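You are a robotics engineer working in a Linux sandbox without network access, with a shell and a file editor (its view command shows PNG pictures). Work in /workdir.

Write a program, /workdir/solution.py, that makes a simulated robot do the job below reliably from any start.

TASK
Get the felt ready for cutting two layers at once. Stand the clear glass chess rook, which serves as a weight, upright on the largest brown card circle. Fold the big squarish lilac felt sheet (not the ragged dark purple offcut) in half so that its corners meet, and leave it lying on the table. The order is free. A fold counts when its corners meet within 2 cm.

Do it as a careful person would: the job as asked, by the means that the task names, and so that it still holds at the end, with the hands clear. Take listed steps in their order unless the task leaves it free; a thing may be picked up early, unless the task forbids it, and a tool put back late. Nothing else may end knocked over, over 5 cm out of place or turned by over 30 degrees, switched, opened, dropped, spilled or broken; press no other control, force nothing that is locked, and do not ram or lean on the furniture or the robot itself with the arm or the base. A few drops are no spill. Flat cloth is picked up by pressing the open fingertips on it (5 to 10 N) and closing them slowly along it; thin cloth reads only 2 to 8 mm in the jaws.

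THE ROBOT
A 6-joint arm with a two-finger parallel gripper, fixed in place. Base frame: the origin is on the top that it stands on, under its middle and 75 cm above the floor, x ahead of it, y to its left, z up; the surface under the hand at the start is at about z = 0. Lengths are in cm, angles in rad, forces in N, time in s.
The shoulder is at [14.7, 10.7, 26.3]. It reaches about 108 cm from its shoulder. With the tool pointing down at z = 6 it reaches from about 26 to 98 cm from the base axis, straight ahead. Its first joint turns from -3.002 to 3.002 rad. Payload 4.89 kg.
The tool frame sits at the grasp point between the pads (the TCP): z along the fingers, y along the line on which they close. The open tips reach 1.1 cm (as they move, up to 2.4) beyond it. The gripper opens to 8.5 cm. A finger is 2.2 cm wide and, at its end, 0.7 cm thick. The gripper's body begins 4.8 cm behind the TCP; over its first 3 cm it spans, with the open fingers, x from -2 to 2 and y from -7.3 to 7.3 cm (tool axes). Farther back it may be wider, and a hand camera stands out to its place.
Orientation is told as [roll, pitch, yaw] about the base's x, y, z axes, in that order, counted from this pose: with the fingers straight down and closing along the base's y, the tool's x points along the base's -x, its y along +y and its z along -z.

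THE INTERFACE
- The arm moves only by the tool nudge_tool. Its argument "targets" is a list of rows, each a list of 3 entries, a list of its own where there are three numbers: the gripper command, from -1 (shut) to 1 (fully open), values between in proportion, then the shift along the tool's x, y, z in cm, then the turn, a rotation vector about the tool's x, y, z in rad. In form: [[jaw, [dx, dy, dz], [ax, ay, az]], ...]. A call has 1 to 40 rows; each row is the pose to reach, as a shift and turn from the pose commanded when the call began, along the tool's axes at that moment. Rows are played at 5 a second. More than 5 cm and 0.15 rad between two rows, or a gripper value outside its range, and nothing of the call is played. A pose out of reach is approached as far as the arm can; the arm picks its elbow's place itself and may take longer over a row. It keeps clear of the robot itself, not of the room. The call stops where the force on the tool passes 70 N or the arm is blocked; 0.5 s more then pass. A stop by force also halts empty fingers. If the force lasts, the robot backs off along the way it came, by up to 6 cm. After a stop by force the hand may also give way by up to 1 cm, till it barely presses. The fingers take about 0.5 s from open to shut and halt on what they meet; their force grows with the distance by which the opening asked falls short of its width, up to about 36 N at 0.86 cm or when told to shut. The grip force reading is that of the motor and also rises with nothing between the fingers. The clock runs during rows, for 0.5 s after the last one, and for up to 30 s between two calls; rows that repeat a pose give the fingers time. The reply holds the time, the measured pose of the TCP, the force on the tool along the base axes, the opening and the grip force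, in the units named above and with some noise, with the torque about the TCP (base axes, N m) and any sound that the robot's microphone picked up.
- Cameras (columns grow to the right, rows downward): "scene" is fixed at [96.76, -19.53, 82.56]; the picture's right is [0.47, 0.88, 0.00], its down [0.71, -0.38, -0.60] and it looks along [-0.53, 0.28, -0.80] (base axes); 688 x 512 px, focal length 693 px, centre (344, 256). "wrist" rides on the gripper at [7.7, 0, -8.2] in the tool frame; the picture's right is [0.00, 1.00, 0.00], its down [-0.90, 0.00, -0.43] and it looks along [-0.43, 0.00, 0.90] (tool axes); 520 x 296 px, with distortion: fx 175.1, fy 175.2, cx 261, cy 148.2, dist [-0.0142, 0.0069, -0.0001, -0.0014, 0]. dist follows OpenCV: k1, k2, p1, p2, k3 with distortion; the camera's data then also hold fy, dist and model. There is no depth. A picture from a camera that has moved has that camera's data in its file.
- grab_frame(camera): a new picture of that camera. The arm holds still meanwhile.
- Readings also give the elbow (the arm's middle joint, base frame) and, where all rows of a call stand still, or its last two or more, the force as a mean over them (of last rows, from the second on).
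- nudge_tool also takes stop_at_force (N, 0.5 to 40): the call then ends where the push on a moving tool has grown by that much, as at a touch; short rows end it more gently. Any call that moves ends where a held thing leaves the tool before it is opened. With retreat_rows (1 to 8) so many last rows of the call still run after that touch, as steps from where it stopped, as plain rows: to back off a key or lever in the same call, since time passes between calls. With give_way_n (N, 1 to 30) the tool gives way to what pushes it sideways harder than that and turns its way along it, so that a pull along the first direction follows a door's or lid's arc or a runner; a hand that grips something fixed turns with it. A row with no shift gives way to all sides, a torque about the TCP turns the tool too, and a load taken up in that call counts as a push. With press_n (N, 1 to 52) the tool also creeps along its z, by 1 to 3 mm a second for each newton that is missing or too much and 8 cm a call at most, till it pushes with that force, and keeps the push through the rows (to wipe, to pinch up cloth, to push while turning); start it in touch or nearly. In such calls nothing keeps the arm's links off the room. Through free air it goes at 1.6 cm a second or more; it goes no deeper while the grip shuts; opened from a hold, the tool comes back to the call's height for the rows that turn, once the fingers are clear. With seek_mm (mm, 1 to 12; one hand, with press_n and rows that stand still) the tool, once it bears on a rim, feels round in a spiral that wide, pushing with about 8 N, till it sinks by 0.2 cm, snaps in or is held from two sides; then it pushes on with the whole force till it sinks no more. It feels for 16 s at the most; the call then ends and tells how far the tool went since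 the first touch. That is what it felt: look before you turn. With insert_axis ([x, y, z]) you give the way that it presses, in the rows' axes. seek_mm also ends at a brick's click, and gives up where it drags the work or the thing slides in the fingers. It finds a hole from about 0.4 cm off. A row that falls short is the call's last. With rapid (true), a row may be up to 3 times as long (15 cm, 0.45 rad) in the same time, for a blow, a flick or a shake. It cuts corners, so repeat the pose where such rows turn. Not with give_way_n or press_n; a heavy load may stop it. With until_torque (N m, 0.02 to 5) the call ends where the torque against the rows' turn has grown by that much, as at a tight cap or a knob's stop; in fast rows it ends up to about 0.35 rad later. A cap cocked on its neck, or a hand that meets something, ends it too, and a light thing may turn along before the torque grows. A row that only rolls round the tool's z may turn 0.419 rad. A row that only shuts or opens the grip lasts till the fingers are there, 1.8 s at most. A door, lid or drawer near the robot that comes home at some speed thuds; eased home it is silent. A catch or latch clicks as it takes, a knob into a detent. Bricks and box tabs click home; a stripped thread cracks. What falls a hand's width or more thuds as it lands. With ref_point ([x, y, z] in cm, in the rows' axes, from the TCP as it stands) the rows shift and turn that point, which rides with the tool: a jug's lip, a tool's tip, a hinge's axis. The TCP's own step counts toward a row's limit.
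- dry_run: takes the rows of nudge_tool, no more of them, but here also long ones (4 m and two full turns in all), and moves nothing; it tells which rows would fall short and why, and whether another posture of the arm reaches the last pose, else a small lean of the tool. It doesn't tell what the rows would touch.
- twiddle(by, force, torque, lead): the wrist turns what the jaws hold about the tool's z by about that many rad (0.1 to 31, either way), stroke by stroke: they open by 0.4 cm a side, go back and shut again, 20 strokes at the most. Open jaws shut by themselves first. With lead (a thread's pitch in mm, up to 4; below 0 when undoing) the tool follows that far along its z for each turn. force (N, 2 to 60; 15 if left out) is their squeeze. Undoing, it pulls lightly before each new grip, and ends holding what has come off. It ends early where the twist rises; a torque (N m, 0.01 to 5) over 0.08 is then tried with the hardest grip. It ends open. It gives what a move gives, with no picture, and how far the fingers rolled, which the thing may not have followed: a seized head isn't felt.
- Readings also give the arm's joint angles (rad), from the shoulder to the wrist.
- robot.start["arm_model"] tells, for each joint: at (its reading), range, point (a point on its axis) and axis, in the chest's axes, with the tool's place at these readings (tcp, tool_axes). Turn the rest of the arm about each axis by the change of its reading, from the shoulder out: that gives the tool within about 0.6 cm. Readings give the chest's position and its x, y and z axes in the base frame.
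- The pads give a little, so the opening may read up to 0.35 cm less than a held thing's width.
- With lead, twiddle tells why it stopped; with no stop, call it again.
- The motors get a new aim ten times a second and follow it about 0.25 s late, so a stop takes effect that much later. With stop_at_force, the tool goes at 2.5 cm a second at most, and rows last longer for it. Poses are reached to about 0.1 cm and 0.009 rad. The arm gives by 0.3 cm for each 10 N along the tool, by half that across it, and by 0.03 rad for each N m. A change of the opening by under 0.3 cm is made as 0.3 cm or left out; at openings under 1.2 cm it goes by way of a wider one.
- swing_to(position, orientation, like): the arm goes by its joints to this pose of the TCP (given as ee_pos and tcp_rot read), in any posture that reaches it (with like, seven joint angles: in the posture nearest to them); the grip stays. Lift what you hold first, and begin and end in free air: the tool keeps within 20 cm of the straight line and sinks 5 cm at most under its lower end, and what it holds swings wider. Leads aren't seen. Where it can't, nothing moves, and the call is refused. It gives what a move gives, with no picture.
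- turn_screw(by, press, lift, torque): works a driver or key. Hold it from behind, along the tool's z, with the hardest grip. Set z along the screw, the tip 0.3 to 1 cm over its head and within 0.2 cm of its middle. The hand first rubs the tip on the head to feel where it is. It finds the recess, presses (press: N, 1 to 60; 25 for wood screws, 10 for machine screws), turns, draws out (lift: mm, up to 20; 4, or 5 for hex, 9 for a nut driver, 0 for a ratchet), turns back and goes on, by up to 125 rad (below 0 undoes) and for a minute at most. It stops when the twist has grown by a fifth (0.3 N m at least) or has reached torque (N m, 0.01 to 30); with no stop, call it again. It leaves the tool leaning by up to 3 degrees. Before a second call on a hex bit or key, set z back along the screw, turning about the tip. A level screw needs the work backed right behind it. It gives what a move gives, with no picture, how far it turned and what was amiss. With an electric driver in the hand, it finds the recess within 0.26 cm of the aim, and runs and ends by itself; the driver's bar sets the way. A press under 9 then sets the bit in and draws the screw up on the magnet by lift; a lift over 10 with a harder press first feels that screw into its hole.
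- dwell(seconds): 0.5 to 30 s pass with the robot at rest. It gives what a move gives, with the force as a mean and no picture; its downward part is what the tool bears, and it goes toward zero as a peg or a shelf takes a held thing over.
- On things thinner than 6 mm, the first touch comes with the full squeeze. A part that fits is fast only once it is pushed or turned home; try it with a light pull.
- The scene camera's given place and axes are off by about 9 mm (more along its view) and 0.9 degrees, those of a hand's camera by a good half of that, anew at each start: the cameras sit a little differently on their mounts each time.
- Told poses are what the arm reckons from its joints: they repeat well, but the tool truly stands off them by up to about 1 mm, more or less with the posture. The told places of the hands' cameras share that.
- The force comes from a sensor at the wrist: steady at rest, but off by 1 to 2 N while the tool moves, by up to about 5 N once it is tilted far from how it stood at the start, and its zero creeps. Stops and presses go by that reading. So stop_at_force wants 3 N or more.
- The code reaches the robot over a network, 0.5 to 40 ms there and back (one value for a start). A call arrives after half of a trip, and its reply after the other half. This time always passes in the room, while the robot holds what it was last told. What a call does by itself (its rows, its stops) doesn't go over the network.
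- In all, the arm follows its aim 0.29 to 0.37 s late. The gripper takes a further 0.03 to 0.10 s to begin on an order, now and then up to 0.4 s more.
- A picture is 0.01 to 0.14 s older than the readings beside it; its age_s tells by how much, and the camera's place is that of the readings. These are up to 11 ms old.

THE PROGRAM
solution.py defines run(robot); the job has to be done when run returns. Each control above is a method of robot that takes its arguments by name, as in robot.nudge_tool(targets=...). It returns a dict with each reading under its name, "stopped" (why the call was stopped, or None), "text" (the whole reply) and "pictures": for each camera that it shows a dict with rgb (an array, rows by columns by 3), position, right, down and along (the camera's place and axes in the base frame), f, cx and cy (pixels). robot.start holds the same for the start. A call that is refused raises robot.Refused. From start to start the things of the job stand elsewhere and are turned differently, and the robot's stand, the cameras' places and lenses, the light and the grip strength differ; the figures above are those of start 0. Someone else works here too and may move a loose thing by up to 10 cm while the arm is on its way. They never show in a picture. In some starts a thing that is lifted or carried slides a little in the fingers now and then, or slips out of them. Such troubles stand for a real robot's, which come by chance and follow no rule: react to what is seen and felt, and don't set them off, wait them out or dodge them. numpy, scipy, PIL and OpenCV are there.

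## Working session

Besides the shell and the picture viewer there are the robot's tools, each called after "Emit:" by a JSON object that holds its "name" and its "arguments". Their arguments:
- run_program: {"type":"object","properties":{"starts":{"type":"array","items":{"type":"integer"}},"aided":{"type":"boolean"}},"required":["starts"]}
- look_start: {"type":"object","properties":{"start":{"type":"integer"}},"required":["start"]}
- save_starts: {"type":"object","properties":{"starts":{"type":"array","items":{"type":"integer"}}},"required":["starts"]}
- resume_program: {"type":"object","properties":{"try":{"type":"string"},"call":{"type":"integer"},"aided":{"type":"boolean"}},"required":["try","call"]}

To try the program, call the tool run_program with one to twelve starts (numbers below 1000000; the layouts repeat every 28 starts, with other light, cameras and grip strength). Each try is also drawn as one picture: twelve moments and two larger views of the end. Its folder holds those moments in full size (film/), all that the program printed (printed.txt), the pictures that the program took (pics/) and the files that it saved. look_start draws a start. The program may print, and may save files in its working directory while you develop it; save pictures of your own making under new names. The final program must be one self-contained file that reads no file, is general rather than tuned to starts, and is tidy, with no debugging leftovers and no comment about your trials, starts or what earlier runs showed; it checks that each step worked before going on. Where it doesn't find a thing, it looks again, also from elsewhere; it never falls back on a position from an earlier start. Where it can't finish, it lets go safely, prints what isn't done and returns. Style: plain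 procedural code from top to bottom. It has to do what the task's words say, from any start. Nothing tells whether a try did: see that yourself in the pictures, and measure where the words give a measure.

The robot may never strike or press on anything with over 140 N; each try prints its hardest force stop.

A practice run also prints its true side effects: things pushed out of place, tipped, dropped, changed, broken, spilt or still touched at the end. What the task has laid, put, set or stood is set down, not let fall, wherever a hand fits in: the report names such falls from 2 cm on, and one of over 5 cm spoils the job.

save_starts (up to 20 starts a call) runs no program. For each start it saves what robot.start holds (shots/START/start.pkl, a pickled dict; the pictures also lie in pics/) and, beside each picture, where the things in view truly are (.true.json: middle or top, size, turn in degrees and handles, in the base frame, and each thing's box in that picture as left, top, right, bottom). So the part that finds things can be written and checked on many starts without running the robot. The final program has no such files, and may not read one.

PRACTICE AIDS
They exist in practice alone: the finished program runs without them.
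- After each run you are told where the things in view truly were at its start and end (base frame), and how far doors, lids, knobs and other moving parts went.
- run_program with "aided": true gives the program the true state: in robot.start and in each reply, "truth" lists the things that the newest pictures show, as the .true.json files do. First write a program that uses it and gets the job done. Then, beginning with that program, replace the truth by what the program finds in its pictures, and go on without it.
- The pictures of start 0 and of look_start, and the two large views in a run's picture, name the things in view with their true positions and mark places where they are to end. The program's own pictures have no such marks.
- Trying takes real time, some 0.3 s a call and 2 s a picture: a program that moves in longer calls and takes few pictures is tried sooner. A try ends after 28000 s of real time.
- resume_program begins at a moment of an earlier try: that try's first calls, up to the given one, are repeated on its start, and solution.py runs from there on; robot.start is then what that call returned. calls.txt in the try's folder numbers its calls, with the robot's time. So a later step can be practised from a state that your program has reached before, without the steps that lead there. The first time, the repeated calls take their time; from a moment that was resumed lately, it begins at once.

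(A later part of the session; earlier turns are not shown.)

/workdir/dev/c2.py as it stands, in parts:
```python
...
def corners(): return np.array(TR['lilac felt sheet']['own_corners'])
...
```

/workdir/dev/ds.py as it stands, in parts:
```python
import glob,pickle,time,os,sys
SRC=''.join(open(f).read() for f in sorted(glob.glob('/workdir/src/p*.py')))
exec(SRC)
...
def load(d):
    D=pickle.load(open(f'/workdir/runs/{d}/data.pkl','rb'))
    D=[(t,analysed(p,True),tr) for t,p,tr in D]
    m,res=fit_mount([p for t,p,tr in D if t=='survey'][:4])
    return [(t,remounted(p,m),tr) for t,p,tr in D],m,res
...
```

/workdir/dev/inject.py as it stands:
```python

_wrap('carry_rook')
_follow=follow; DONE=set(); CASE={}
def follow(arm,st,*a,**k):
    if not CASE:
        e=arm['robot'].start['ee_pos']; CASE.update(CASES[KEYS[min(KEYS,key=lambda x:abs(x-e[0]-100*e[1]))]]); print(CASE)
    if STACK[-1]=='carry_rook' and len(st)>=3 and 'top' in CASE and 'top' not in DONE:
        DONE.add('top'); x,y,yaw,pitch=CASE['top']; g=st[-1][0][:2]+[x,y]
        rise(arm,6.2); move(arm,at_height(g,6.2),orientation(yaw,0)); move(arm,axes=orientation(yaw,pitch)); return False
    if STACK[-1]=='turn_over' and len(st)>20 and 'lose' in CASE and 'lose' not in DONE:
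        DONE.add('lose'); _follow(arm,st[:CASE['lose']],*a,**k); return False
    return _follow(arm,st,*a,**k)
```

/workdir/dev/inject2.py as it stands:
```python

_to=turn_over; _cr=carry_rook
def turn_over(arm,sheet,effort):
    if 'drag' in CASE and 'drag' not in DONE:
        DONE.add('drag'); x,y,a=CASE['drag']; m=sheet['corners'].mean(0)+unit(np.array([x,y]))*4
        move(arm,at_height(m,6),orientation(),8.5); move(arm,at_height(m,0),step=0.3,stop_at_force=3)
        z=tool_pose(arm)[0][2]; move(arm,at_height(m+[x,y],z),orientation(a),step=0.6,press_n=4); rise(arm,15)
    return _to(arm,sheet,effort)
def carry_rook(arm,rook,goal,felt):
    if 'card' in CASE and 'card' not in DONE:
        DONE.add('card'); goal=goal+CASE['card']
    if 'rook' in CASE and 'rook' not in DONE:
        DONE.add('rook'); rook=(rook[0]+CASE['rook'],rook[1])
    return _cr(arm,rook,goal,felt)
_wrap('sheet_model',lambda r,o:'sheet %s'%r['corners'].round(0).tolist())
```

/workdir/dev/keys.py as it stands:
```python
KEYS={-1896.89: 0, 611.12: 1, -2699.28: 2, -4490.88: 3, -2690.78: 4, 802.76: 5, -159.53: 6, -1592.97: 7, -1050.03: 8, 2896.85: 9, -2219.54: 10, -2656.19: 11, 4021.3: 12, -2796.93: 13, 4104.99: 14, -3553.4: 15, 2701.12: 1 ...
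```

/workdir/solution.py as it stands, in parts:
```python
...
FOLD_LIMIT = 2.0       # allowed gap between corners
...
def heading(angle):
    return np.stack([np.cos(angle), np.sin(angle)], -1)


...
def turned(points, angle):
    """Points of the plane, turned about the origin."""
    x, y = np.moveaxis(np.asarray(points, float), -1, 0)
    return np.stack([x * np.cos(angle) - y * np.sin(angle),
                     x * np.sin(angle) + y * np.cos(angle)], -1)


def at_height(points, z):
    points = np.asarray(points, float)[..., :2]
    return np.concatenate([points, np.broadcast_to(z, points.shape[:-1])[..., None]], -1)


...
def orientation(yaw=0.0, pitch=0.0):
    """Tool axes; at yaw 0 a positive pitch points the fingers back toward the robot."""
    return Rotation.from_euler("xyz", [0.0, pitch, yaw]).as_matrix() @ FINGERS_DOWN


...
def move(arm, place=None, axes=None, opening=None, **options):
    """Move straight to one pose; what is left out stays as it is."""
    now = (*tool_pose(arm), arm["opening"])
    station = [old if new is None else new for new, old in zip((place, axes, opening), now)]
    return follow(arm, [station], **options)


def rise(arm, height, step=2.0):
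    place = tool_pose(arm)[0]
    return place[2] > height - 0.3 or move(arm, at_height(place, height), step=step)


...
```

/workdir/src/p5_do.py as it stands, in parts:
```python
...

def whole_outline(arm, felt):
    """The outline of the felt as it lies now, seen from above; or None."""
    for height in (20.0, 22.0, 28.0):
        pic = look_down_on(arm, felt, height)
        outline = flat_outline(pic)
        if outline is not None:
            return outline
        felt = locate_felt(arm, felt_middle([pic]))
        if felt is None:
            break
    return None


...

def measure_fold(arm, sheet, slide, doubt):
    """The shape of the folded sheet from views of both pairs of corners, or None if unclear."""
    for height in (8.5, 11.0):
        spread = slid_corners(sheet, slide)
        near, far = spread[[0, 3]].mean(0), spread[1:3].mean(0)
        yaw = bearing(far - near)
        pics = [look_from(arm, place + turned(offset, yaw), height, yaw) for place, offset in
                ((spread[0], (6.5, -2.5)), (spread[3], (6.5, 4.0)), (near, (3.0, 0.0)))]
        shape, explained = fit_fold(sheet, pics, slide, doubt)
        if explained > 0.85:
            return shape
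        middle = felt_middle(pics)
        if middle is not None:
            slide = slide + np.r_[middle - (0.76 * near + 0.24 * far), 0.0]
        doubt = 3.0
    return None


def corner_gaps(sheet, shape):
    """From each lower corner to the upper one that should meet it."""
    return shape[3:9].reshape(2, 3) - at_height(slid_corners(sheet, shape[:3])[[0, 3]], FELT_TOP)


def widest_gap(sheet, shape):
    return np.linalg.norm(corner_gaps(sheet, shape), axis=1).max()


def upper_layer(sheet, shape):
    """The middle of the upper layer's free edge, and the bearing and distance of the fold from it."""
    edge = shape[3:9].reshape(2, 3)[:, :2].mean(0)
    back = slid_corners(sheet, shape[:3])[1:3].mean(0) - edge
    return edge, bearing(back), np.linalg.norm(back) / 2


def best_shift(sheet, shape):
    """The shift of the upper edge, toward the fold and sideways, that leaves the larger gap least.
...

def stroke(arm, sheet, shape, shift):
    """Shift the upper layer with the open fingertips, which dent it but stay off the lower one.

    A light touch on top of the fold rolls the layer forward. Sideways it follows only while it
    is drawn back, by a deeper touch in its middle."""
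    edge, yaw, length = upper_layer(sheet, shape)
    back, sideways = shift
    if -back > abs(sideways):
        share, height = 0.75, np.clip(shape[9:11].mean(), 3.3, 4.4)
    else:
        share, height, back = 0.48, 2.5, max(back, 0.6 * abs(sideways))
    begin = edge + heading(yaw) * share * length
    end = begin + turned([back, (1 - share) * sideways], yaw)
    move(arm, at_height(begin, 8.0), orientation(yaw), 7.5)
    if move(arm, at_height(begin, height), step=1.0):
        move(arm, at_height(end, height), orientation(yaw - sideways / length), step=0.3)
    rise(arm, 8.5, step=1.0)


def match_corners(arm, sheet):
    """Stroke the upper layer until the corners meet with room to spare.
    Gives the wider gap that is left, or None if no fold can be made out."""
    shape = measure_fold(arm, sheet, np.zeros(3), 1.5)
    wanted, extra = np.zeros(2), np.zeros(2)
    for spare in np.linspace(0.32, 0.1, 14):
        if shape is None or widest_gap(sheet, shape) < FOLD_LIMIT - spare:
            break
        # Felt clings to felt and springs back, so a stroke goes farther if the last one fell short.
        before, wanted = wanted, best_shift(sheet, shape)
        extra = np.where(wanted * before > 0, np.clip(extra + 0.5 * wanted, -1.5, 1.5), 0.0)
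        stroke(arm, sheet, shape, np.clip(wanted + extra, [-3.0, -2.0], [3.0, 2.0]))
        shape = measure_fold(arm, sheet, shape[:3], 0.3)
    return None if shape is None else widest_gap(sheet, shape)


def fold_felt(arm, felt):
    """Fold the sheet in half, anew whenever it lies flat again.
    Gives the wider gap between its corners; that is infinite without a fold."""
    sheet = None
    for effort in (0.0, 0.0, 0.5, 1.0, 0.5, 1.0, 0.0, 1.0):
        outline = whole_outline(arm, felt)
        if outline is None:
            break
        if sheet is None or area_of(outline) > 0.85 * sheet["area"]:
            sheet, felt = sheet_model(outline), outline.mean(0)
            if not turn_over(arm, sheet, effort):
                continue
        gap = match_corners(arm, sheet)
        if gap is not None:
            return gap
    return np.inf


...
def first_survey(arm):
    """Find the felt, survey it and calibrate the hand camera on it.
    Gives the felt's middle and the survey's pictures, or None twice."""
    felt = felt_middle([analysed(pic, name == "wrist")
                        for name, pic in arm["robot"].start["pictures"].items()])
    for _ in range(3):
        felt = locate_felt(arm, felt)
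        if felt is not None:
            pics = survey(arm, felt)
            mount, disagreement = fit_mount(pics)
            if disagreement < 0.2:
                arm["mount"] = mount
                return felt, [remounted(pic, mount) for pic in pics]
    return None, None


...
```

View /workdir/dev/a.png

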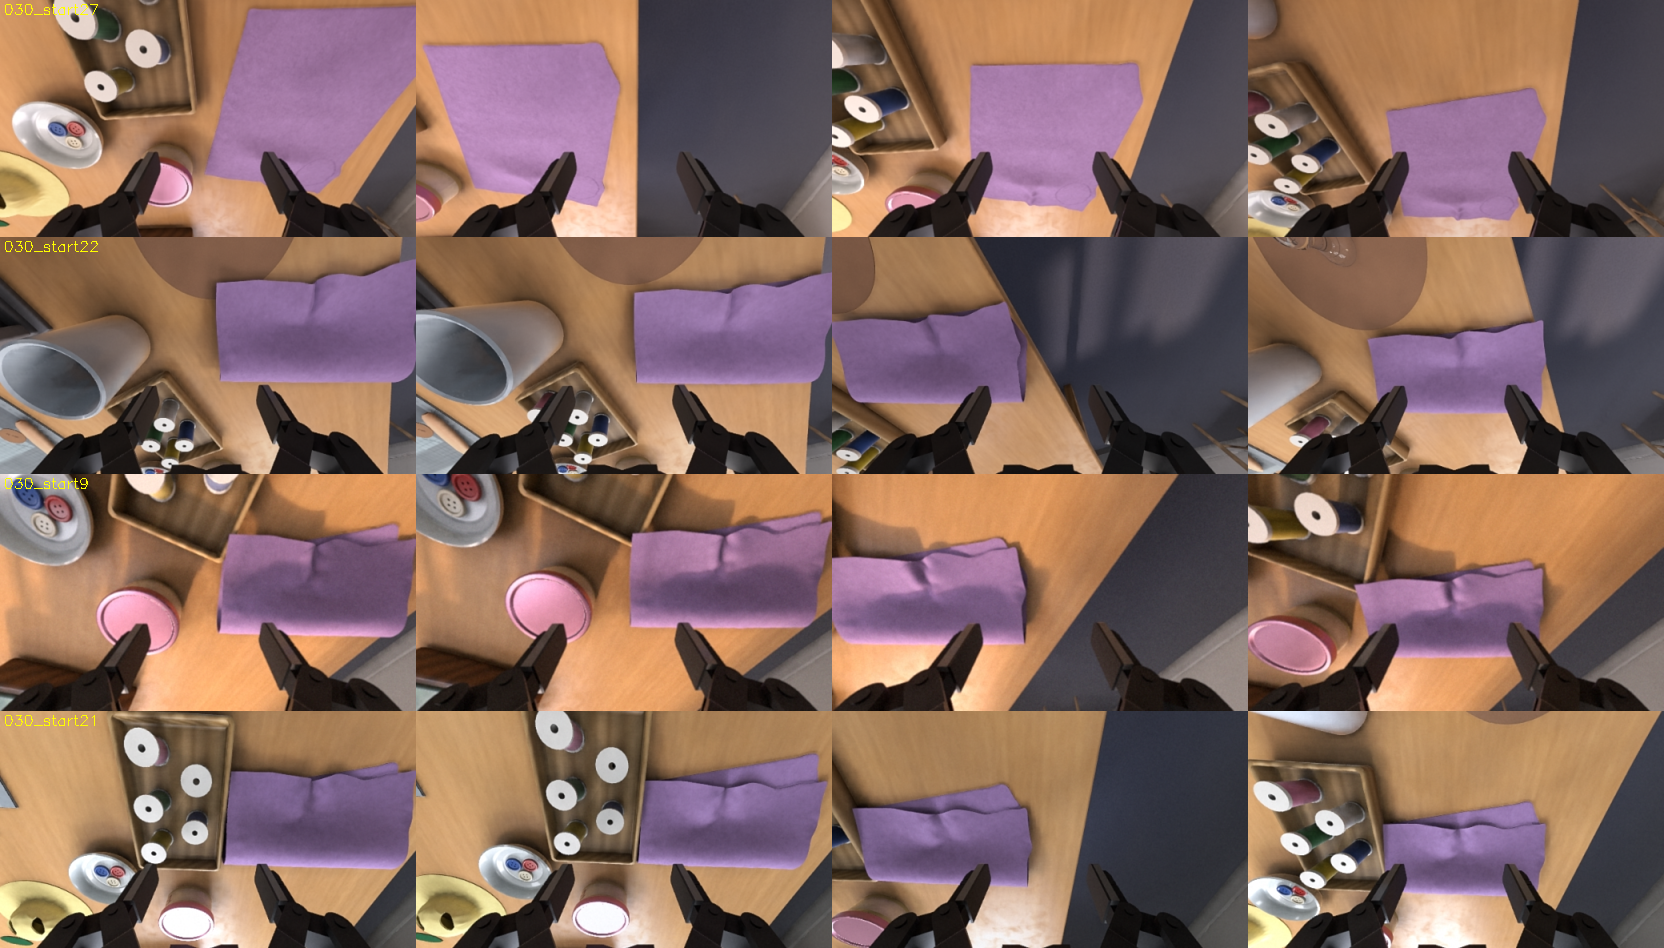

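```bash
cd /workdir && python - <<'E'
s=open('src/p5_do.py').read()
a=s.index('def measure_fold('); b=s.index('def corner_gaps'); c=s.index('def upper_layer')
mf=s[a:b]; cg=s[b:c]
mf=mf.replace('''"""The shape of the folded sheet from views of both pairs of corners, or None if unclear."""''','''"""The shape of the folded sheet from views of both pairs of corners.
    None if that is unclear or the sheet has fallen open."""''')
mf=mf.replace("""            return shape
""","""            return shape if widest_gap(sheet, shape) < 0.45 * np.linalg.norm(far - near) else None
""")
s=s[:a]+cg+mf+s[c:]
open('src/p5_do.py','w').write(s)
E
cat > dev/quiet.py <<'E'

import contextlib
_run3=run
def run(robot):
    with contextlib.redirect_stdout(open('trace.txt','w',buffering=1)): _run3(robot)
E
cat src/p*.py dev/hook.py dev/quiet.py > solution.py
```

```text
(no output)
```

Emit:
{"name": "run_program", "arguments": {"starts": [200,201,202,203,204,205,206,207,208,209]}}

```text
start 200: the program ran to its end; ended at 139 s after 90 calls; force stops 0; side effects: none; picture: runs/031_start200/film.png
truly, at the start (base frame, cm): glass chess rook middle [79.2, 6.7, 2.6], turned 165.0 degrees; large card circle middle [40.0, 0.0, 0.0], its own corners [[34.3, -5.7, 0.0], [45.7, -5.7, 0.0], [45.7, 5.7, 0.0], [34.3, 5.7, 0.0]], 100% lying open; lilac felt sheet middle [67.0, 1.0, 0.1], its own corners [[56.0, -8.6, 0.1], [77.6, -10.7, 0.2], [80.2, 10.2, 0.1], [53.7, 9.4, 0.1]], 100% lying open
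truly, at the end (base frame, cm): glass chess rook middle [39.3, 0.2, 2.5], turned 167.0 degrees; large card circle middle [40.0, 0.0, 0.0], its own corners [[34.2, -5.7, 0.0], [45.7, -5.8, 0.0], [45.8, 5.6, 0.0], [34.3, 5.8, 0.0]], 100% lying open; lilac felt sheet middle [61.8, 1.0, 0.9], its own corners [[57.0, -8.7, 0.1], [56.6, -10.1, 0.7], [55.4, 10.5, 0.3], [54.7, 9.3, 0.1]], 52% lying open; pencil pot middle [46.5, -16.0, 4.5], turned 0.0 degrees; framed magnet board middle [32.0, -24.5, 6.4], turned 0.0 degrees; thread spool middle [57.7, -16.3, 2.4], turned 0.0 degrees; thread spool middle [55.5, -20.7, 2.4], turned 0.0 degrees; thread spool middle [62.7, -16.3, 2.4], turned 0.0 degrees; thread spool middle [60.5, -20.7, 2.4], turned 0.0 degrees; wooden spool tray middle [61.0, -18.5, 1.1], turned 2.0 degrees; thread spool middle [65.5, -20.7, 2.4], turned 0.0 degrees; pincushion middle [21.6, -31.1, 1.7], turned 0.0 degrees
truly, parts that move: presser foot slides from 0 (shut) to 9 (open) mm: 0 at the start, 0 to 0 on the way, 0 at the end

start 201: the program ran to its end; ended at 114 s after 80 calls; force stops 0; side effects: none; picture: runs/031_start201/film.png
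truly, at the start (base frame, cm): glass chess rook middle [74.2, 0.2, 2.6], turned -146.0 degrees; large card circle middle [40.0, 5.0, 0.0], its own corners [[34.3, -0.7, 0.0], [45.7, -0.7, 0.0], [45.7, 10.7, 0.0], [34.3, 10.7, 0.0]], 100% lying open; lilac felt sheet middle [67.2, 6.1, 0.1], its own corners [[56.0, -3.2, 0.1], [77.6, -5.8, 0.2], [80.5, 15.1, 0.1], [54.0, 14.8, 0.1]], 100% lying open; craft table top [41.0, -25.8, 0.0], turned 0.0 degrees; thread spool middle [62.7, -11.3, 2.4], turned 0.0 degrees; thread spool middle [57.7, -11.3, 2.4], turned 0.0 degrees; thread spool middle [60.5, -15.7, 2.4], turned 0.0 degrees; thread spool middle [55.5, -15.7, 2.4], turned 0.0 degrees; thread spool middle [65.5, -15.7, 2.4], turned 0.0 degrees; wooden spool tray middle [61.0, -13.5, 1.1], turned 2.0 degrees; pencil pot middle [46.5, -11.0, 4.5], turned 0.0 degrees; button tin lid middle [78.5, -13.0, 3.6], turned 0.0 degrees; button middle [71.3, -23.3, 0.9], turned 30.0 degrees; button tin middle [78.5, -13.0, 1.9], turned 0.0 degrees; button dish middle [72.0, -24.5, 1.2], turned 0.0 degrees; button middle [71.3, -25.7, 0.9], turned 60.0 degrees
truly, at the end (base frame, cm): glass chess rook middle [39.8, 4.9, 2.5], turned -146.0 degrees; large card circle middle [40.0, 5.0, 0.0], its own corners [[34.3, -0.7, 0.0], [45.7, -0.7, 0.0], [45.7, 10.7, 0.0], [34.3, 10.7, 0.0]], 100% lying open; lilac felt sheet middle [61.8, 6.3, 1.1], its own corners [[57.1, -3.4, 0.1], [56.4, -4.6, 0.6], [55.6, 15.9, 0.3], [55.0, 14.7, 0.1]], 51% lying open; craft table top [41.0, -25.8, 0.0], turned 0.0 degrees; pencil pot middle [46.5, -11.0, 4.5], turned 0.0 degrees; framed magnet board middle [32.0, -19.5, 6.4], turned 0.0 degrees; thread spool middle [57.7, -11.3, 2.4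], turned 0.0 degrees; thread spool middle [55.5, -15.7, 2.4], turned 0.0 degrees; thread spool middle [62.7, -11.3, 2.4], turned 0.0 degrees; brass pattern weight middle [38.1, -24.0, 0.5], turned 14.0 degrees; thread spool middle [60.5, -15.7, 2.4], turned 0.0 degrees; wooden spool tray middle [61.0, -13.5, 1.1], turned 2.0 degrees; thread spool middle [65.5, -15.7, 2.4], turned 0.0 degrees; pincushion middle [21.6, -26.1, 1.7], turned 0.0 degrees

start 202: the program ran to its end; ended at 164 s after 108 calls; force stops 0; side effects: none; picture: runs/031_start202/film.png
truly, at the start (base frame, cm): glass chess rook middle [65.7, 5.7, 2.6], turned -50.0 degrees; large card circle middle [35.0, 5.0, 0.0], its own corners [[29.3, -0.7, 0.0], [40.7, -0.7, 0.0], [40.7, 10.7, 0.0], [29.3, 10.7, 0.0]], 100% lying open; lilac felt sheet middle [62.0, 6.0, 0.1], its own corners [[50.9, -3.5, 0.1], [72.5, -5.8, 0.2], [75.2, 15.1, 0.1], [48.7, 14.5, 0.1]], 100% lying open; craft table top [36.0, -25.8, 0.0], turned 0.0 degrees
truly, at the end (base frame, cm): glass chess rook middle [34.8, 4.8, 2.5], turned -53.0 degrees; large card circle middle [35.0, 5.0, 0.0], its own corners [[29.3, -0.7, 0.0], [40.7, -0.7, 0.0], [40.7, 10.7, 0.0], [29.3, 10.7, 0.0]], 100% lying open; lilac felt sheet middle [56.9, 6.2, 1.0], its own corners [[52.4, -3.6, 0.1], [51.7, -4.9, 0.9], [50.2, 15.5, 0.4], [49.8, 14.4, 0.1]], 51% lying open; craft table top [36.0, -25.8, 0.0], turned 0.0 degrees; pencil pot middle [41.5, -11.0, 4.5], turned 0.0 degrees; framed magnet board middle [27.0, -19.5, 6.4], turned 0.0 degrees; thread spool middle [52.7, -11.3, 2.4], turned 0.0 degrees; thread spool middle [50.5, -15.7, 2.4], turned 0.0 degrees; dome magnet middle [23.8, -21.1,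 4.1], turned 0.0 degrees; thread spool middle [57.7, -11.3, 2.4], turned 0.0 degrees; crystal magnet middle [21.1, -21.2, 2.8], turned 0.0 degrees; bead-head pin middle [18.5, -23.3, 4.8], turned 0.0 degrees; wooden spool tray middle [56.0, -13.5, 1.1], turned 2.0 degrees; thread spool middle [55.5, -15.7, 2.4], turned 0.0 degrees; bead-head pin middle [16.5, -22.4, 3.9], turned 0.0 degrees; brass pattern weight middle [33.1, -24.0, 0.5], turned 14.0 degrees
truly, parts that move: presser foot slides from 0 (shut) to 9 (open) mm: 0 at the start, 0 to 0 on the way, 0 at the end

start 203: the program ran to its end; ended at 162 s after 108 calls; force stops 0; side effects: none; picture: runs/031_start203/film.png
truly, at the start (base frame, cm): glass chess rook middle [67.1, 8.1, 2.6], turned 145.0 degrees; large card circle middle [35.0, 0.0, 0.0], its own corners [[29.3, -5.7, 0.0], [40.7, -5.7, 0.0], [40.7, 5.7, 0.0], [29.3, 5.7, 0.0]], 100% lying open; lilac felt sheet middle [62.0, 0.9, 0.1], its own corners [[51.1, -8.8, 0.1], [72.7, -10.7, 0.2], [75.0, 10.2, 0.1], [48.6, 9.2, 0.1]], 100% lying open
truly, at the end (base frame, cm): glass chess rook middle [34.7, -0.1, 2.5], turned 145.0 degrees; large card circle middle [35.0, 0.0, 0.0], its own corners [[29.3, -5.7, 0.0], [40.7, -5.7, 0.0], [40.7, 5.7, 0.0], [29.3, 5.7, 0.0]], 100% lying open; lilac felt sheet middle [56.8, 0.8, 1.0], its own corners [[52.4, -9.0, 0.1], [51.7, -10.3, 0.9], [50.2, 10.1, 0.3], [49.8, 9.0, 0.1]], 51% lying open; pencil pot middle [41.5, -16.0, 4.5], turned 0.0 degrees; framed magnet board middle [27.0, -24.5, 6.4], turned 0.0 degrees; thread spool middle [52.7, -16.3, 2.4], turned 0.0 degrees; thread spool middle [50.5, -20.7, 2.4], turned 0.0 degrees; dome magnet middle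 [23.8, -26.1, 4.1], turned 0.0 degrees; thread spool middle [57.7, -16.3, 2.4], turned 0.0 degrees; crystal magnet middle [21.1, -26.2, 2.8], turned 0.0 degrees; wooden spool tray middle [56.0, -18.5, 1.1], turned 2.0 degrees; thread spool middle [55.5, -20.7, 2.4], turned 0.0 degrees; brass pattern weight middle [33.1, -29.0, 0.5], turned 14.0 degrees
truly, parts that move: presser foot slides from 0 (shut) to 9 (open) mm: 0 at the start, 0 to 0 on the way, 0 at the end

start 204: the program ran to its end; ended at 136 s after 90 calls; force stops 0; side effects: none; picture: runs/031_start204/film.png
truly, at the start (base frame, cm): glass chess rook middle [59.9, 0.1, 2.6], turned -17.0 degrees; large card circle middle [40.0, 0.0, 0.0], its own corners [[34.3, -5.7, 0.0], [45.7, -5.7, 0.0], [45.7, 5.7, 0.0], [34.3, 5.7, 0.0]], 100% lying open; lilac felt sheet middle [67.0, 1.0, 0.1], its own corners [[56.0, -8.5, 0.1], [77.6, -10.7, 0.2], [80.2, 10.2, 0.1], [53.7, 9.4, 0.1]], 100% lying open
truly, at the end (base frame, cm): glass chess rook middle [39.7, -0.1, 2.5], turned -16.0 degrees; large card circle middle [40.0, 0.0, 0.0], its own corners [[34.3, -5.7, 0.0], [45.7, -5.7, 0.0], [45.7, 5.7, 0.0], [34.3, 5.7, 0.0]], 100% lying open; lilac felt sheet middle [61.5, 0.9, 0.9], its own corners [[57.0, -8.9, 0.1], [56.8, -10.4, 0.5], [54.7, 10.1, 0.3], [54.3, 9.0, 0.1]], 51% lying open; pencil pot middle [46.5, -16.0, 4.5], turned 0.0 degrees; framed magnet board middle [32.0, -24.5, 6.4], turned 0.0 degrees; thread spool middle [57.7, -16.3, 2.4], turned 0.0 degrees; thread spool middle [55.5, -20.7, 2.4], turned 0.0 degrees; thread spool middle [62.7, -16.3, 2.4], turned 0.0 degrees; thread spool middle [60.5, -20.7, 2.4], turned 0.0 degrees; wooden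 spool tray middle [61.0, -18.5, 1.1], turned 2.0 degrees; thread spool middle [65.5, -20.7, 2.4], turned 0.0 degrees; pincushion middle [21.6, -31.1, 1.7], turned 0.0 degrees

start 205: the program ran to its end; ended at 120 s after 80 calls; force stops 0; side effects: none; picture: runs/031_start205/film.png
truly, at the start (base frame, cm): glass chess rook middle [56.0, 4.7, 2.6], turned -135.0 degrees; large card circle middle [40.0, 0.0, 0.0], its own corners [[34.3, -5.7, 0.0], [45.7, -5.7, 0.0], [45.7, 5.7, 0.0], [34.3, 5.7, 0.0]], 100% lying open; lilac felt sheet middle [67.0, 1.0, 0.1], its own corners [[55.9, -8.5, 0.1], [77.5, -10.9, 0.2], [80.2, 10.0, 0.1], [53.7, 9.5, 0.1]], 100% lying open; craft table top [41.0, -30.8, 0.0], turned 0.0 degrees; framed magnet board middle [32.0, -24.5, 6.4], turned 0.0 degrees; dome magnet middle [28.8, -26.1, 4.1], turned 0.0 degrees; pencil pot middle [46.5, -16.0, 4.5], turned 0.0 degrees; brass pattern weight middle [38.1, -29.0, 0.5], turned 14.0 degrees; crystal magnet middle [26.1, -26.2, 2.8], turned 0.0 degrees; thread spool middle [55.5, -20.7, 2.4], turned 0.0 degrees; thread spool middle [57.7, -16.3, 2.4], turned 0.0 degrees; pincushion middle [21.6, -31.1, 1.7], turned 0.0 degrees; thread spool middle [60.5, -20.7, 2.4], turned 0.0 degrees; drawing compass middle [25.1, -39.9, 0.7], turned 0.0 degrees; wooden stuffing stick middle [54.7, -41.5, 0.9], turned -18.0 degrees; purple felt offcut middle [27.8, -44.4, 0.5], its own corners [[17.2, -47.7, 0.4], [37.9, -49.6, 0.4], [41.3, -37.5, 0.4], [14.8, -44.8, 0.3]], 100% lying open
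truly, at the end (base frame, cm): glass chess rook middle [40.1, -0.1, 2.5], turned -134.0 degrees; large card circle middle [40.0, 0.0, 0.0], its own corners [[34.3, -5.7, 0.0], [45.7, -5.7, 0.0], [45.7, 5.7, 0.0], [34.3, 5.7, 0.0]], 100% lying open; lilac felt sheet middle [61.7, 1.0, 1.0], its own corners [[57.0, -8.7, 0.1], [56.6, -10.1, 0.7], [55.2, 10.4, 0.3], [54.8, 9.3, 0.1]], 51% lying open; craft table top [41.0, -30.8, 0.0], turned 0.0 degrees; pencil pot middle [46.5, -16.0, 4.5], turned 0.0 degrees; framed magnet board middle [32.0, -24.5, 6.4], turned 0.0 degrees; thread spool middle [57.7, -16.3, 2.4], turned 0.0 degrees; thread spool middle [55.5, -20.7, 2.4], turned 0.0 degrees; thread spool middle [62.7, -16.3, 2.4], turned 0.0 degrees; brass pattern weight middle [38.1, -29.0, 0.5], turned 14.0 degrees; thread spool middle [60.5, -20.7, 2.4], turned 0.0 degrees; wooden spool tray middle [61.0, -18.5, 1.1], turned 2.0 degrees; thread spool middle [65.5, -20.7, 2.4], turned 0.0 degrees; pincushion middle [21.6, -31.1, 1.7], turned 0.0 degrees

start 206: the program ran to its end; ended at 140 s after 90 calls; force stops 0; side effects: none; picture: runs/031_start206/film.png
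truly, at the start (base frame, cm): glass chess rook middle [57.4, 1.7, 2.6], turned -53.0 degrees; large card circle middle [40.0, 0.0, 0.0], its own corners [[34.3, -5.7, 0.0], [45.7, -5.7, 0.0], [45.7, 5.7, 0.0], [34.3, 5.7, 0.0]], 100% lying open; lilac felt sheet middle [67.0, 1.0, 0.1], its own corners [[56.0, -8.6, 0.1], [77.6, -10.7, 0.2], [80.1, 10.2, 0.1], [53.6, 9.3, 0.1]], 100% lying open; craft table top [41.0, -30.8, 0.0], turned 0.0 degrees
truly, at the end (base frame, cm): glass chess rook middle [39.9, 0.1, 2.5], turned -52.0 degrees; large card circle middle [40.0, 0.0, 0.0], its own corners [[34.3, -5.7, 0.0], [45.7, -5.7, 0.0], [45.7, 5.7, 0.0], [34.3, 5.7, 0.0]], 100% lying open; lilac felt sheet middle [61.2, 0.9, 1.0], its own corners [[57.1, -9.0, 0.1], [56.4, -10.3, 0.5], [54.3, 10.1, 0.3], [54.0, 8.9, 0.1]], 51% lying open; craft table top [41.0, -30.8, 0.0], turned 0.0 degrees; pencil pot middle [46.5, -16.0, 4.5], turned 0.0 degrees; framed magnet board middle [32.0, -24.5, 6.4], turned 0.0 degrees; thread spool middle [57.7, -16.3, 2.4], turned 0.0 degrees; thread spool middle [55.5, -20.7, 2.4], turned 0.0 degrees; thread spool middle [62.7, -16.3, 2.4], turned 0.0 degrees; brass pattern weight middle [38.1, -29.0, 0.5], turned 14.0 degrees; thread spool middle [60.5, -20.7, 2.4], turned 0.0 degrees; wooden spool tray middle [61.0, -18.5, 1.1], turned 2.0 degrees; thread spool middle [65.5, -20.7, 2.4], turned 0.0 degrees; pincushion middle [21.6, -31.1, 1.7], turned 0.0 degrees

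start 207: the program ran to its end; ended at 109 s after 70 calls; force stops 0; side effects: none; picture: runs/031_start207/film.png
truly, at the start (base frame, cm): glass chess rook middle [75.3, -2.8, 2.6], turned 33.0 degrees; large card circle middle [40.0, 0.0, 0.0], its own corners [[34.3, -5.7, 0.0], [45.7, -5.7, 0.0], [45.7, 5.7, 0.0], [34.3, 5.7, 0.0]], 100% lying open; lilac felt sheet middle [67.0, 1.2, 0.1], its own corners [[55.9, -8.2, 0.1], [77.5, -10.6, 0.2], [80.3, 10.2, 0.1], [53.8, 9.8, 0.1]], 100% lying open; craft table top [41.0, -30.8, 0.0], turned 0.0 degrees; pencil pot middle [46.5, -16.0, 4.5], turned 0.0 degrees; thread spool middle [57.7, -16.3, 2.4], turned 0.0 degrees; thread spool middle [55.5, -20.7, 2.4], turned 0.0 degrees; thread spool middle [62.7, -16.3, 2.4], turned 0.0 degrees; thread spool middle [60.5, -20.7, 2.4], turned 0.0 degrees; wooden spool tray middle [61.0, -18.5, 1.1], turned 2.0 degrees; thread spool middle [65.5, -20.7, 2.4], turned 0.0 degrees; framed magnet board middle [32.0, -24.5, 6.4], turned 0.0 degrees; brass pattern weight middle [38.1, -29.0, 0.5], turned 14.0 degrees; button tin lid middle [78.5, -18.0, 3.6], turned 0.0 degrees; button middle [71.3, -28.3, 0.9], turned 30.0 degrees; button tin middle [78.5, -18.0, 1.9], turned 0.0 degrees
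truly, at the end (base frame, cm): glass chess rook middle [39.9, -0.1, 2.5], turned 33.0 degrees; large card circle middle [40.0, 0.0, 0.0], its own corners [[34.3, -5.7, 0.0], [45.7, -5.7, 0.0], [45.7, 5.7, 0.0], [34.3, 5.7, 0.0]], 100% lying open; lilac felt sheet middle [61.6, 1.2, 1.1], its own corners [[56.9, -8.5, 0.1], [56.1, -9.7, 0.6], [55.2, 10.8, 0.3], [54.7, 9.5, 0.1]], 51% lying open; craft table top [41.0, -30.8, 0.0], turned 0.0 degrees; pencil pot middle [46.5, -16.0, 4.5], turned 0.0 degrees; framed magnet board middle [32.0, -24.5, 6.4], turned 0.0 degrees; thread spool middle [57.7, -16.3, 2.4], turned 0.0 degrees; thread spool middle [55.5, -20.7, 2.4], turned 0.0 degrees; thread spool middle [62.7, -16.3, 2.4], turned 0.0 degrees; brass pattern weight middle [38.1, -29.0, 0.5], turned 14.0 degrees; thread spool middle [60.5, -20.7, 2.4], turned 0.0 degrees; wooden spool tray middle [61.0, -18.5, 1.1], turned 2.0 degrees; thread spool middle [65.5, -20.7, 2.4], turned 0.0 degrees; pincushion middle [21.6, -31.1, 1.7], turned 0.0 degrees

start 208: the program ran to its end; ended at 179 s after 120 calls; force stops 0; side effects: none; picture: runs/031_start208/film.png
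truly, at the start (base frame, cm): glass chess rook middle [62.8, -1.3, 2.6], turned 142.0 degrees; large card circle middle [40.0, 0.0, 0.0], its own corners [[34.3, -5.7, 0.0], [45.7, -5.7, 0.0], [45.7, 5.7, 0.0], [34.3, 5.7, 0.0]], 100% lying open; lilac felt sheet middle [67.2, 1.2, 0.1], its own corners [[56.1, -8.2, 0.1], [77.6, -10.6, 0.2], [80.4, 10.2, 0.1], [53.9, 9.8, 0.1]], 100% lying open; craft table top [41.0, -30.8, 0.0], turned 0.0 degrees; pencil pot middle [46.5, -16.0, 4.5], turned 0.0 degrees; thread spool middle [57.7, -16.3, 2.4], turned 0.0 degrees; thread spool middle [55.5, -20.7, 2.4], turned 0.0 degrees; framed magnet board middle [32.0, -24.5, 6.4], turned 0.0 degrees; thread spool middle [62.7, -16.3, 2.4], turned 0.0 degrees; thread spool middle [60.5, -20.7, 2.4], turned 0.0 degrees; wooden spool tray middle [61.0, -18.5, 1.1], turned 2.0 degrees; thread spool middle [65.5, -20.7, 2.4], turned 0.0 degrees; brass pattern weight middle [38.1, -29.0, 0.5], turned 14.0 degrees
truly, at the end (base frame, cm): glass chess rook middle [39.9, 0.0, 2.5], turned 142.0 degrees; large card circle middle [40.0, 0.0, 0.0], its own corners [[34.3, -5.7, 0.0], [45.7, -5.7, 0.0], [45.7, 5.7, 0.0], [34.3, 5.7, 0.0]], 100% lying open; lilac felt sheet middle [62.1, 1.2, 1.0], its own corners [[58.0, -8.6, 0.1], [57.5, -10.1, 0.5], [55.0, 10.2, 0.3], [54.9, 9.2, 0.1]], 52% lying open; craft table top [41.0, -30.8, 0.0], turned 0.0 degrees; pencil pot middle [46.5, -16.0, 4.5], turned 0.0 degrees; framed magnet board middle [32.0, -24.5, 6.4], turned 0.0 degrees; thread spool middle [57.7, -16.3, 2.4], turned 0.0 degrees; thread spool middle [55.5, -20.7, 2.4], turned 0.0 degrees; thread spool middle [62.7, -16.3, 2.4], turned 0.0 degrees; brass pattern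 weight middle [38.1, -29.0, 0.5], turned 14.0 degrees; wooden spool tray middle [61.0, -18.5, 1.1], turned 2.0 degrees; thread spool middle [60.5, -20.7, 2.4], turned 0.0 degrees; thread spool middle [65.5, -20.7, 2.4], turned 0.0 degrees; pincushion middle [21.6, -31.1, 1.7], turned 0.0 degrees
truly, parts that move: presser foot slides from 0 (shut) to 9 (open) mm: 0 at the start, 0 to 0 on the way, 0 at the end

start 209: the program ran to its end; ended at 142 s after 90 calls; force stops 0; side effects: none; picture: runs/031_start209/film.png
truly, at the start (base frame, cm): glass chess rook middle [71.4, 8.2, 2.6], turned 51.0 degrees; large card circle middle [40.0, 0.0, 0.0], its own corners [[34.3, -5.7, 0.0], [45.7, -5.7, 0.0], [45.7, 5.7, 0.0], [34.3, 5.7, 0.0]], 100% lying open; lilac felt sheet middle [67.0, 1.0, 0.1], its own corners [[56.0, -8.5, 0.1], [77.6, -10.7, 0.2], [80.1, 10.2, 0.1], [53.6, 9.5, 0.1]], 100% lying open; craft table top [41.0, -30.8, 0.0], turned 0.0 degrees
truly, at the end (base frame, cm): glass chess rook middle [40.1, 0.1, 2.5], turned 51.0 degrees; large card circle middle [40.0, 0.0, 0.0], its own corners [[34.3, -5.7, 0.0], [45.7, -5.7, 0.0], [45.7, 5.7, 0.0], [34.3, 5.7, 0.0]], 100% lying open; lilac felt sheet middle [61.5, 0.8, 0.9], its own corners [[57.3, -9.2, 0.1], [56.9, -10.4, 0.4], [54.7, 10.0, 0.3], [53.9, 8.7, 0.1]], 52% lying open; craft table top [41.0, -30.8, 0.0], turned 0.0 degrees; pencil pot middle [46.5, -16.0, 4.5], turned 0.0 degrees; framed magnet board middle [32.0, -24.5, 6.4], turned 0.0 degrees; thread spool middle [57.7, -16.3, 2.4], turned 0.0 degrees; thread spool middle [55.5, -20.7, 2.4], turned 0.0 degrees; thread spool middle [62.7, -16.3, 2.4], turned 0.0 degrees; brass pattern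 weight middle [38.1, -29.0, 0.5], turned 14.0 degrees; wooden spool tray middle [61.0, -18.5, 1.1], turned 2.0 degrees; thread spool middle [60.5, -20.7, 2.4], turned 0.0 degrees; thread spool middle [65.5, -20.7, 2.4], turned 0.0 degrees; pincushion middle [21.6, -31.1, 1.7], turned 0.0 degrees
```

```bash
cd /workdir; for d in runs/031_*; do echo -n "${d:14}: "; sed -E 's/q(1\.00|0\.99) //g; s/ +/ /g; s/ ?\| ?/ /g; s/\[ /[/g; s/ \]/]/g; s/The rook st.*//; s/True/T/g' $d/trace.txt | head -1 | cut -c1-500; done
```

```text
200: cal 0.04 R0.16/0.01@79.4,6.6 R0.39@79.6,6.7 R0.43 R0.57 grip T 2.04 R0.51@39.4,0.2 oncard T pinch 0.30 turn T [0.49 3.59] st [-1.1 -1.15] [1.57 2.88] st [-2.18 -0.38] [2.29 1.1] st [1.05 0.2] [1.7 1.47] R0.48@39.4,0.1 oncard T 
201: cal 0.05 R0.26/0.05@74.4,0.3 R0.35@74.5,0.1 R0.49 R0.58 grip T 2.04 R0.44@39.8,4.9 oncard T pinch 0.24 turn T q0.98 [2.13 2.45] st [-1.65 0.1] [2.24 0.98] st [1.05 0.52] [1.56 1.5] R0.44@39.8,4.9 oncard T 
202: cal 0.05 R0.36/0.07@65.7,5.9 R0.46@65.8,5.8 R0.46 R0.64 grip T 1.99 R0.34@34.9,5.0 oncard T pinch 0.23 turn T [3.71 2.92] st [3. 0.9] [2.21 1.01] st [1.5 0.3] [1.84 1.21] st [1.4 -0.] [1.76 1.14] st [1.47 0.05] [1.79 1.03] st [1.47 0.3] [1.59 1.33] R0.37@34.9,4.7 oncard T 
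203: cal 0.06 R0.20/0.02@67.2,8.0 R0.40@67.1,8.1 R0.46 R0.44 grip T 2.04 R0.46@34.7,0.1 oncard T pinch 0.22 turn T [1.1 2.61] st [-0.25 -0.85] [2.09 1.17] st [0.95 -0.] [1.87 1.21] st [1.05 -0.08] [1.94 1.19] st [1.32 -0.03] [1.86 1.14] st [1.42 0.05] [1.73 1.25] R0.44@34.7,-0.0 oncard T 
204: cal 0.05 R0.42/0.03@59.7,-0.1 R0.49@59.8,-0.2 R0.49 R0.58 grip T 2.04 R0.43@39.5,-0.3 oncard T pinch 0.31 turn T [0.41 4.46] st [-1.35 -1.7] [1.79 3.32] st [-2.93 -0.53] [1.98 1.11] st [0.85 0.15] [1.67 1.25] R0.43@39.4,-0.2 oncard T 
205: cal 0.05 R0.37/0.09@56.0,4.9 R0.44@55.9,4.8 R0.41 R0.49 grip T 2.05 R0.49@40.1,0.1 oncard T pinch 0.29 turn T [1.57 3.37] st [-1.9 -0.45] [2.13 1.17] st [0.95 0.05] [1.67 1.31] R0.46@40.1,0.1 oncard T 
206: cal 0.06 R0.34/0.02@57.3,1.8 R0.40@57.3,1.7 R0.41 R0.50 grip T 2.00 R0.37@39.7,0.1 oncard T pinch 0.31 turn T [1.26 3.74] st [-1.95 -0.75] [1.76 1.5] st [0.65 -0.38] [1.81 1.22] st [0.52 0.05] [1.69 1.38] R0.37@39.7,0.2 oncard T 
207: cal 0.04 R0.32/0.01@75.4,-2.9 R0.40@75.6,-2.9 R0.52 R0.60 grip T 2.04 R0.53@40.0,-0.1 oncard T pinch 0.22 turn T [1.71 3.82] st [-0.15 -1.85] [1.61 1.53] R0.53@40.0,-0.2 oncard T 
208: cal 0.06 R0.39/0.09@62.8,-1.2 R0.50@63.0,-1.3 R0.39 R0.59 grip T 2.05 R0.46@39.8,0.1 oncard T pinch 0.35 turn T [0.86 3.6] st [-1.6 -0.85] [2. 1.01] st [0.95 0.1] [2.04 1.2] st [1.35 -0.1] [1.94 1.08] st [1.5 0.05] [1.89 1.28] st [1.7 -0.1] [1.81 1.27] st [1.92 -0.15] [1.7 1.13] R0.45@39.8,0.1 oncard T 
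209: cal 0.04 R0.34/0.03@71.3,8.2 R0.44@71.3,8.3 R0.43 R0.56 grip T 2.01 R0.44@40.0,0.2 oncard T pinch 0.27 turn T q0.98 [1.09 4.7] st [-1.05 -2.] [1.84 3.57] st [-3. -0.53] [2.2 1.16] st [1.1 0.25] [1.44 1.68] R0.45@40.0,0.1 oncard T 
```

```bash
cd /workdir && cat > dev/ev.py <<'E'
import pickle,glob,re,sys,numpy as np
from multiprocessing import Pool
SRC=''.join(open(f).read() for f in sorted(glob.glob('/workdir/src/p*.py')))
FIN={'030_start22':2.04,'030_start9':2.69,'031_start200':1.57,'031_start201':1.48,'031_start202':1.68,'031_start203':1.68,'031_start204':1.57,'031_start205':1.57,'031_start206':1.53,'031_start207':1.53,'031_start208':1.63,'031_start209':1.54}
def one(a):
    d,subs,doubt=a; s=SRC
    for x,y in subs: assert x in s,x; s=s.replace(x,y)
    G={}; exec(s,G)
    D=pickle.load(open(f'/workdir/runs/{d}/looks.pkl','rb'))
    sheet=G['sheet_model'](G['flat_outline'](G['analysed']([p for t,p in D if 'whole_outline' in t][-1],True)))
    M=[G['analysed'](p,True) for t,p in D if 'measure' in t]
    if d in FIN: T=[None]*(len(M)//3-1)+[FIN[d]]
    else: T=[float(x) for x in re.findall(r'T \[[^]]*\] ([0-9.]+)',open(f'/workdir/runs/{d}/trace.txt').read())]
    assert len(T)==len(M)//3,(d,len(T),len(M))
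    slide,db=np.zeros(3),1.5; out=[]
    for k,t in enumerate(T):
        if d=='030_start9' and k<len(T)-2: continue
        sh,q=G['fit_fold'](sheet,M[3*k:3*k+3],slide,db); slide,db=sh[:3],doubt
        if t: out.append((G['widest_gap'](sheet,sh),t,q))
    if d=='030_start22' and '-v' in sys.argv: print(sh.round(2),G['slid_corners'](sheet,sh[:3])[[0,3]].round(2).tolist(),sheet['corners'].round(1).tolist())
    return out
def ev(name,subs=(),doubt=0.3):
    ds=list(FIN)+[d.split('/')[-1] for d in sorted(glob.glob('/workdir/runs/029_*'))]
    R=Pool(8).map(one,[(d,subs,doubt) for d in ds]); a=np.array(sum(R[2:],[])); a=a[a[:,1]<2.4]; e=a[:,0]-a[:,1]
    print(name,'030: %.2f %.2f'%(R[0][0][0],R[1][0][0]),'n',len(e),'mean %.3f sd %.3f min %.2f max %.2f'%(e.mean(),e.std(),e.min(),e.max()),flush=True)
E
nproc; cd dev; time OMP_NUM_THREADS=1 OPENBLAS_NUM_THREADS=1 python -c "
from ev import *
ev('base'); ev('d1',doubt=1.0); ev('z',[('(tips[:, 2] - 0.3) / 0.25','(tips[:, 2] - 0.4) / 0.5')],doubt=1.0)" -v
```

```text
2
[ 1.100e+00 -5.900e-01 -1.000e-02  4.353e+01 -3.200e+00  8.100e-01
  5.060e+01  1.524e+01  9.700e-01  2.740e+00  3.020e+00  5.500e-01
  2.100e-01  5.400e-01] [[44.63, -2.85], [50.52, 14.59]] [[43.6, -2.3], [62.9, -13.2], [73.6, 3.9], [49.4, 15.2]]
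base 030: 1.33 2.32 n 87 mean 1.992 sd 5.224 min -0.10 max 16.88
[ 1.100e+00 -5.900e-01 -1.000e-02  4.353e+01 -3.200e+00  8.100e-01
  5.060e+01  1.524e+01  9.700e-01  2.740e+00  3.020e+00  5.500e-01
  2.100e-01  5.400e-01] [[44.63, -2.85], [50.52, 14.59]] [[43.6, -2.3], [62.9, -13.2], [73.6, 3.9], [49.4, 15.2]]
d1 030: 1.33 2.32 n 87 mean 1.975 sd 5.062 min -0.10 max 16.91
[ 1.100e+00 -5.900e-01 -1.000e-02  4.352e+01 -3.190e+00  8.900e-01
  5.059e+01  1.523e+01  1.030e+00  2.760e+00  3.040e+00  4.300e-01
  1.000e-01  5.400e-01] [[44.63, -2.85], [50.52, 14.59]] [[43.6, -2.3], [62.9, -13.2], [73.6, 3.9], [49.4, 15.2]]
z 030: 1.37 2.71 n 87 mean 1.933 sd 4.936 min -0.07 max 16.90
real	7m7.780s
user	13m58.684s
sys	0m6.099s
```

```bash
cd /workdir/dev; python -c "
import pickle,glob
for d in sorted(glob.glob('../runs/029_*')):
    D=pickle.load(open(d+'/looks.pkl','rb')); print(d,[i for i,(t,p) in enumerate(D) if 'whole_outline' in t],len(D))
"; grep -c . ../runs/029_start4/trace.txt; grep -o "pinch.*" ../runs/029_start{4,26}/trace.txt | cut -c1-330
```

```text
../runs/029_start22 [12] 62
../runs/029_start26 [12, 14] 73
../runs/029_start27 [12, 14] 54
../runs/029_start4 [12, 14] 64
../runs/029_start8 [12] 59
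../runs/029_start9 [12] 59
11
../runs/029_start4/trace.txt:pinch 0.24 | turn False | pinch 0.24 | turn True | q0.99 [0.48 3.51] | T [1.45 0.79] 3.44 top 4.3 h[3.8 3.8] | st [-1.3 -1. ] | q1.00 [1.56 1.07] | T [-0.25 -0.15] 1.43 top 3.7 h[3.1 2.8] | 
../runs/029_start26/trace.txt:pinch 0.32 | turn False | pinch 0.23 | turn True | q1.00 [0.78 2.67] | T [0.94 0.57] 2.62 top 4.2 h[4.1 3.5] | st [-0.9  -0.65] | q1.00 [1.62 1.41] | T [-0.4   0.09] 1.42 top 3.7 h[3.5 2.8] | 
```

```bash
cd /workdir/dev; sed -i "s/if 'whole_outline' in t\]\[-1\]/if 'whole_outline' in t][0 if d=='029_start27' else -1]/; s/Pool(8)/Pool(2)/" ev.py; time OMP_NUM_THREADS=1 OPENBLAS_NUM_THREADS=1 python -c "
from ev import *
ev('base'); ev('z',[('(tips[:, 2] - 0.3) / 0.25','(tips[:, 2] - 0.3) / 0.5')],doubt=1.0)"
```

```text
base 030: 1.33 2.32 n 87 mean 0.103 sd 0.165 min -0.10 max 1.45
z 030: 1.37 2.71 n 87 mean 0.158 sd 0.257 min -0.10 max 1.43
real	4m38.792s
user	8m50.854s
sys	0m1.580s
```

```bash
cd /workdir && python - <<'E'
s=open('src/p5_do.py').read()
a=s.index('def stroke('); b=s.index('def fold_felt')
s=s[:a]+'''def stroke(arm, sheet, shape, shift):
    """Shift the upper layer with the open fingertips, which dent it but stay off the lower one.

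    A light touch on top of the fold rolls the layer forward, a little farther than the fingers go.
    Sideways it follows best while a deeper touch in its middle draws it back.
    Gives the shift that was tried."""
    edge, yaw, length = upper_layer(sheet, shape)
    back, sideways = shift
    if -back > abs(sideways):
        share, height, back = 0.75, np.clip(shape[9:11].mean(), 3.3, 4.4), 0.75 * back
    else:
        share, height, back = 0.48, 2.5, max(back, 0.6 * abs(sideways))
    begin = edge + heading(yaw) * share * length
    end = begin + turned([back, (1 - share) * sideways], yaw)
    move(arm, at_height(begin, 8.0), orientation(yaw), 7.5)
    if move(arm, at_height(begin, height), step=1.0):
        move(arm, at_height(end, height), orientation(yaw - sideways / length), step=0.3)
    rise(arm, 8.5, step=1.0)
    return np.array([back, sideways])


def match_corners(arm, sheet):
    """Stroke the upper layer until the corners meet with room to spare.
    Gives the wider gap that is left, or None if no fold can be made out."""
    shape = measure_fold(arm, sheet, np.zeros(3), 1.5)
    tried, extra = np.zeros(2), np.zeros(2)
    for spare in np.linspace(0.32, 0.1, 14):
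        if shape is None or widest_gap(sheet, shape) < FOLD_LIMIT - spare:
            break
        # Felt clings to felt and springs back, so a stroke goes farther if the last one fell short.
        wanted = best_shift(sheet, shape)
        extra = np.where(wanted * tried > 0, np.clip(extra + 0.5 * wanted, -1.5, 1.5), 0.0)
        tried = stroke(arm, sheet, shape, np.clip(wanted + extra, [-3.5, -2.0], [3.0, 2.0]))
        shape = measure_fold(arm, sheet, shape[:3], 0.3)
    return None if shape is None else widest_gap(sheet, shape)


'''+s[b:]
open('src/p5_do.py','w').write(s)
E
cat >> dev/inject2.py <<'E'
_fo=follow
def follow(arm,st,*a,**k):
    if STACK[-1]=='turn_over' and len(st)>20:
        def tr(tag):
            t=[t for t in arm['robot'].grab_frame(camera='scene')['truth'] if t['name']=='lilac felt sheet']
            if t: c=np.array(t[0]['own_corners']); print(tag,'near',c[[0,3]].mean(0).round(1),'far',c[1:3].mean(0).round(1),'op',arm['reading']['opening'],end=' | ')
        tr('p'); r=_fo(arm,st,*a,**k); tr('e'); return r
    return _fo(arm,st,*a,**k)
E
sed -i "/_wrap('sheet_model'/d" dev/inject2.py
(cat src/p*.py dev/hook.py dev/keys.py; echo "CASES={27:dict(drag=(9,0,0)),9:dict(drag=(10,1.5,0.0)),11:dict(drag=(7,1,-0.2)),13:dict(drag=(8,2,0.2))}"; cat dev/inject.py dev/inject2.py dev/quiet.py) > solution.py
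cat > dev/show2.sh <<'E'
for d in runs/$1_*; do echo -n "${d:14}: "; sed -E "$2"'s/q(1\.00|0\.99) //g; s/ +/ /g; s/ ?\| ?/ /g; s/\[ /[/g; s/ \]/]/g; s/The rook st.*//; s/True/T/g' $d/trace.txt | grep -v "^{" | head -1 | cut -c1-900; done
E
```

```text
(no output)
```

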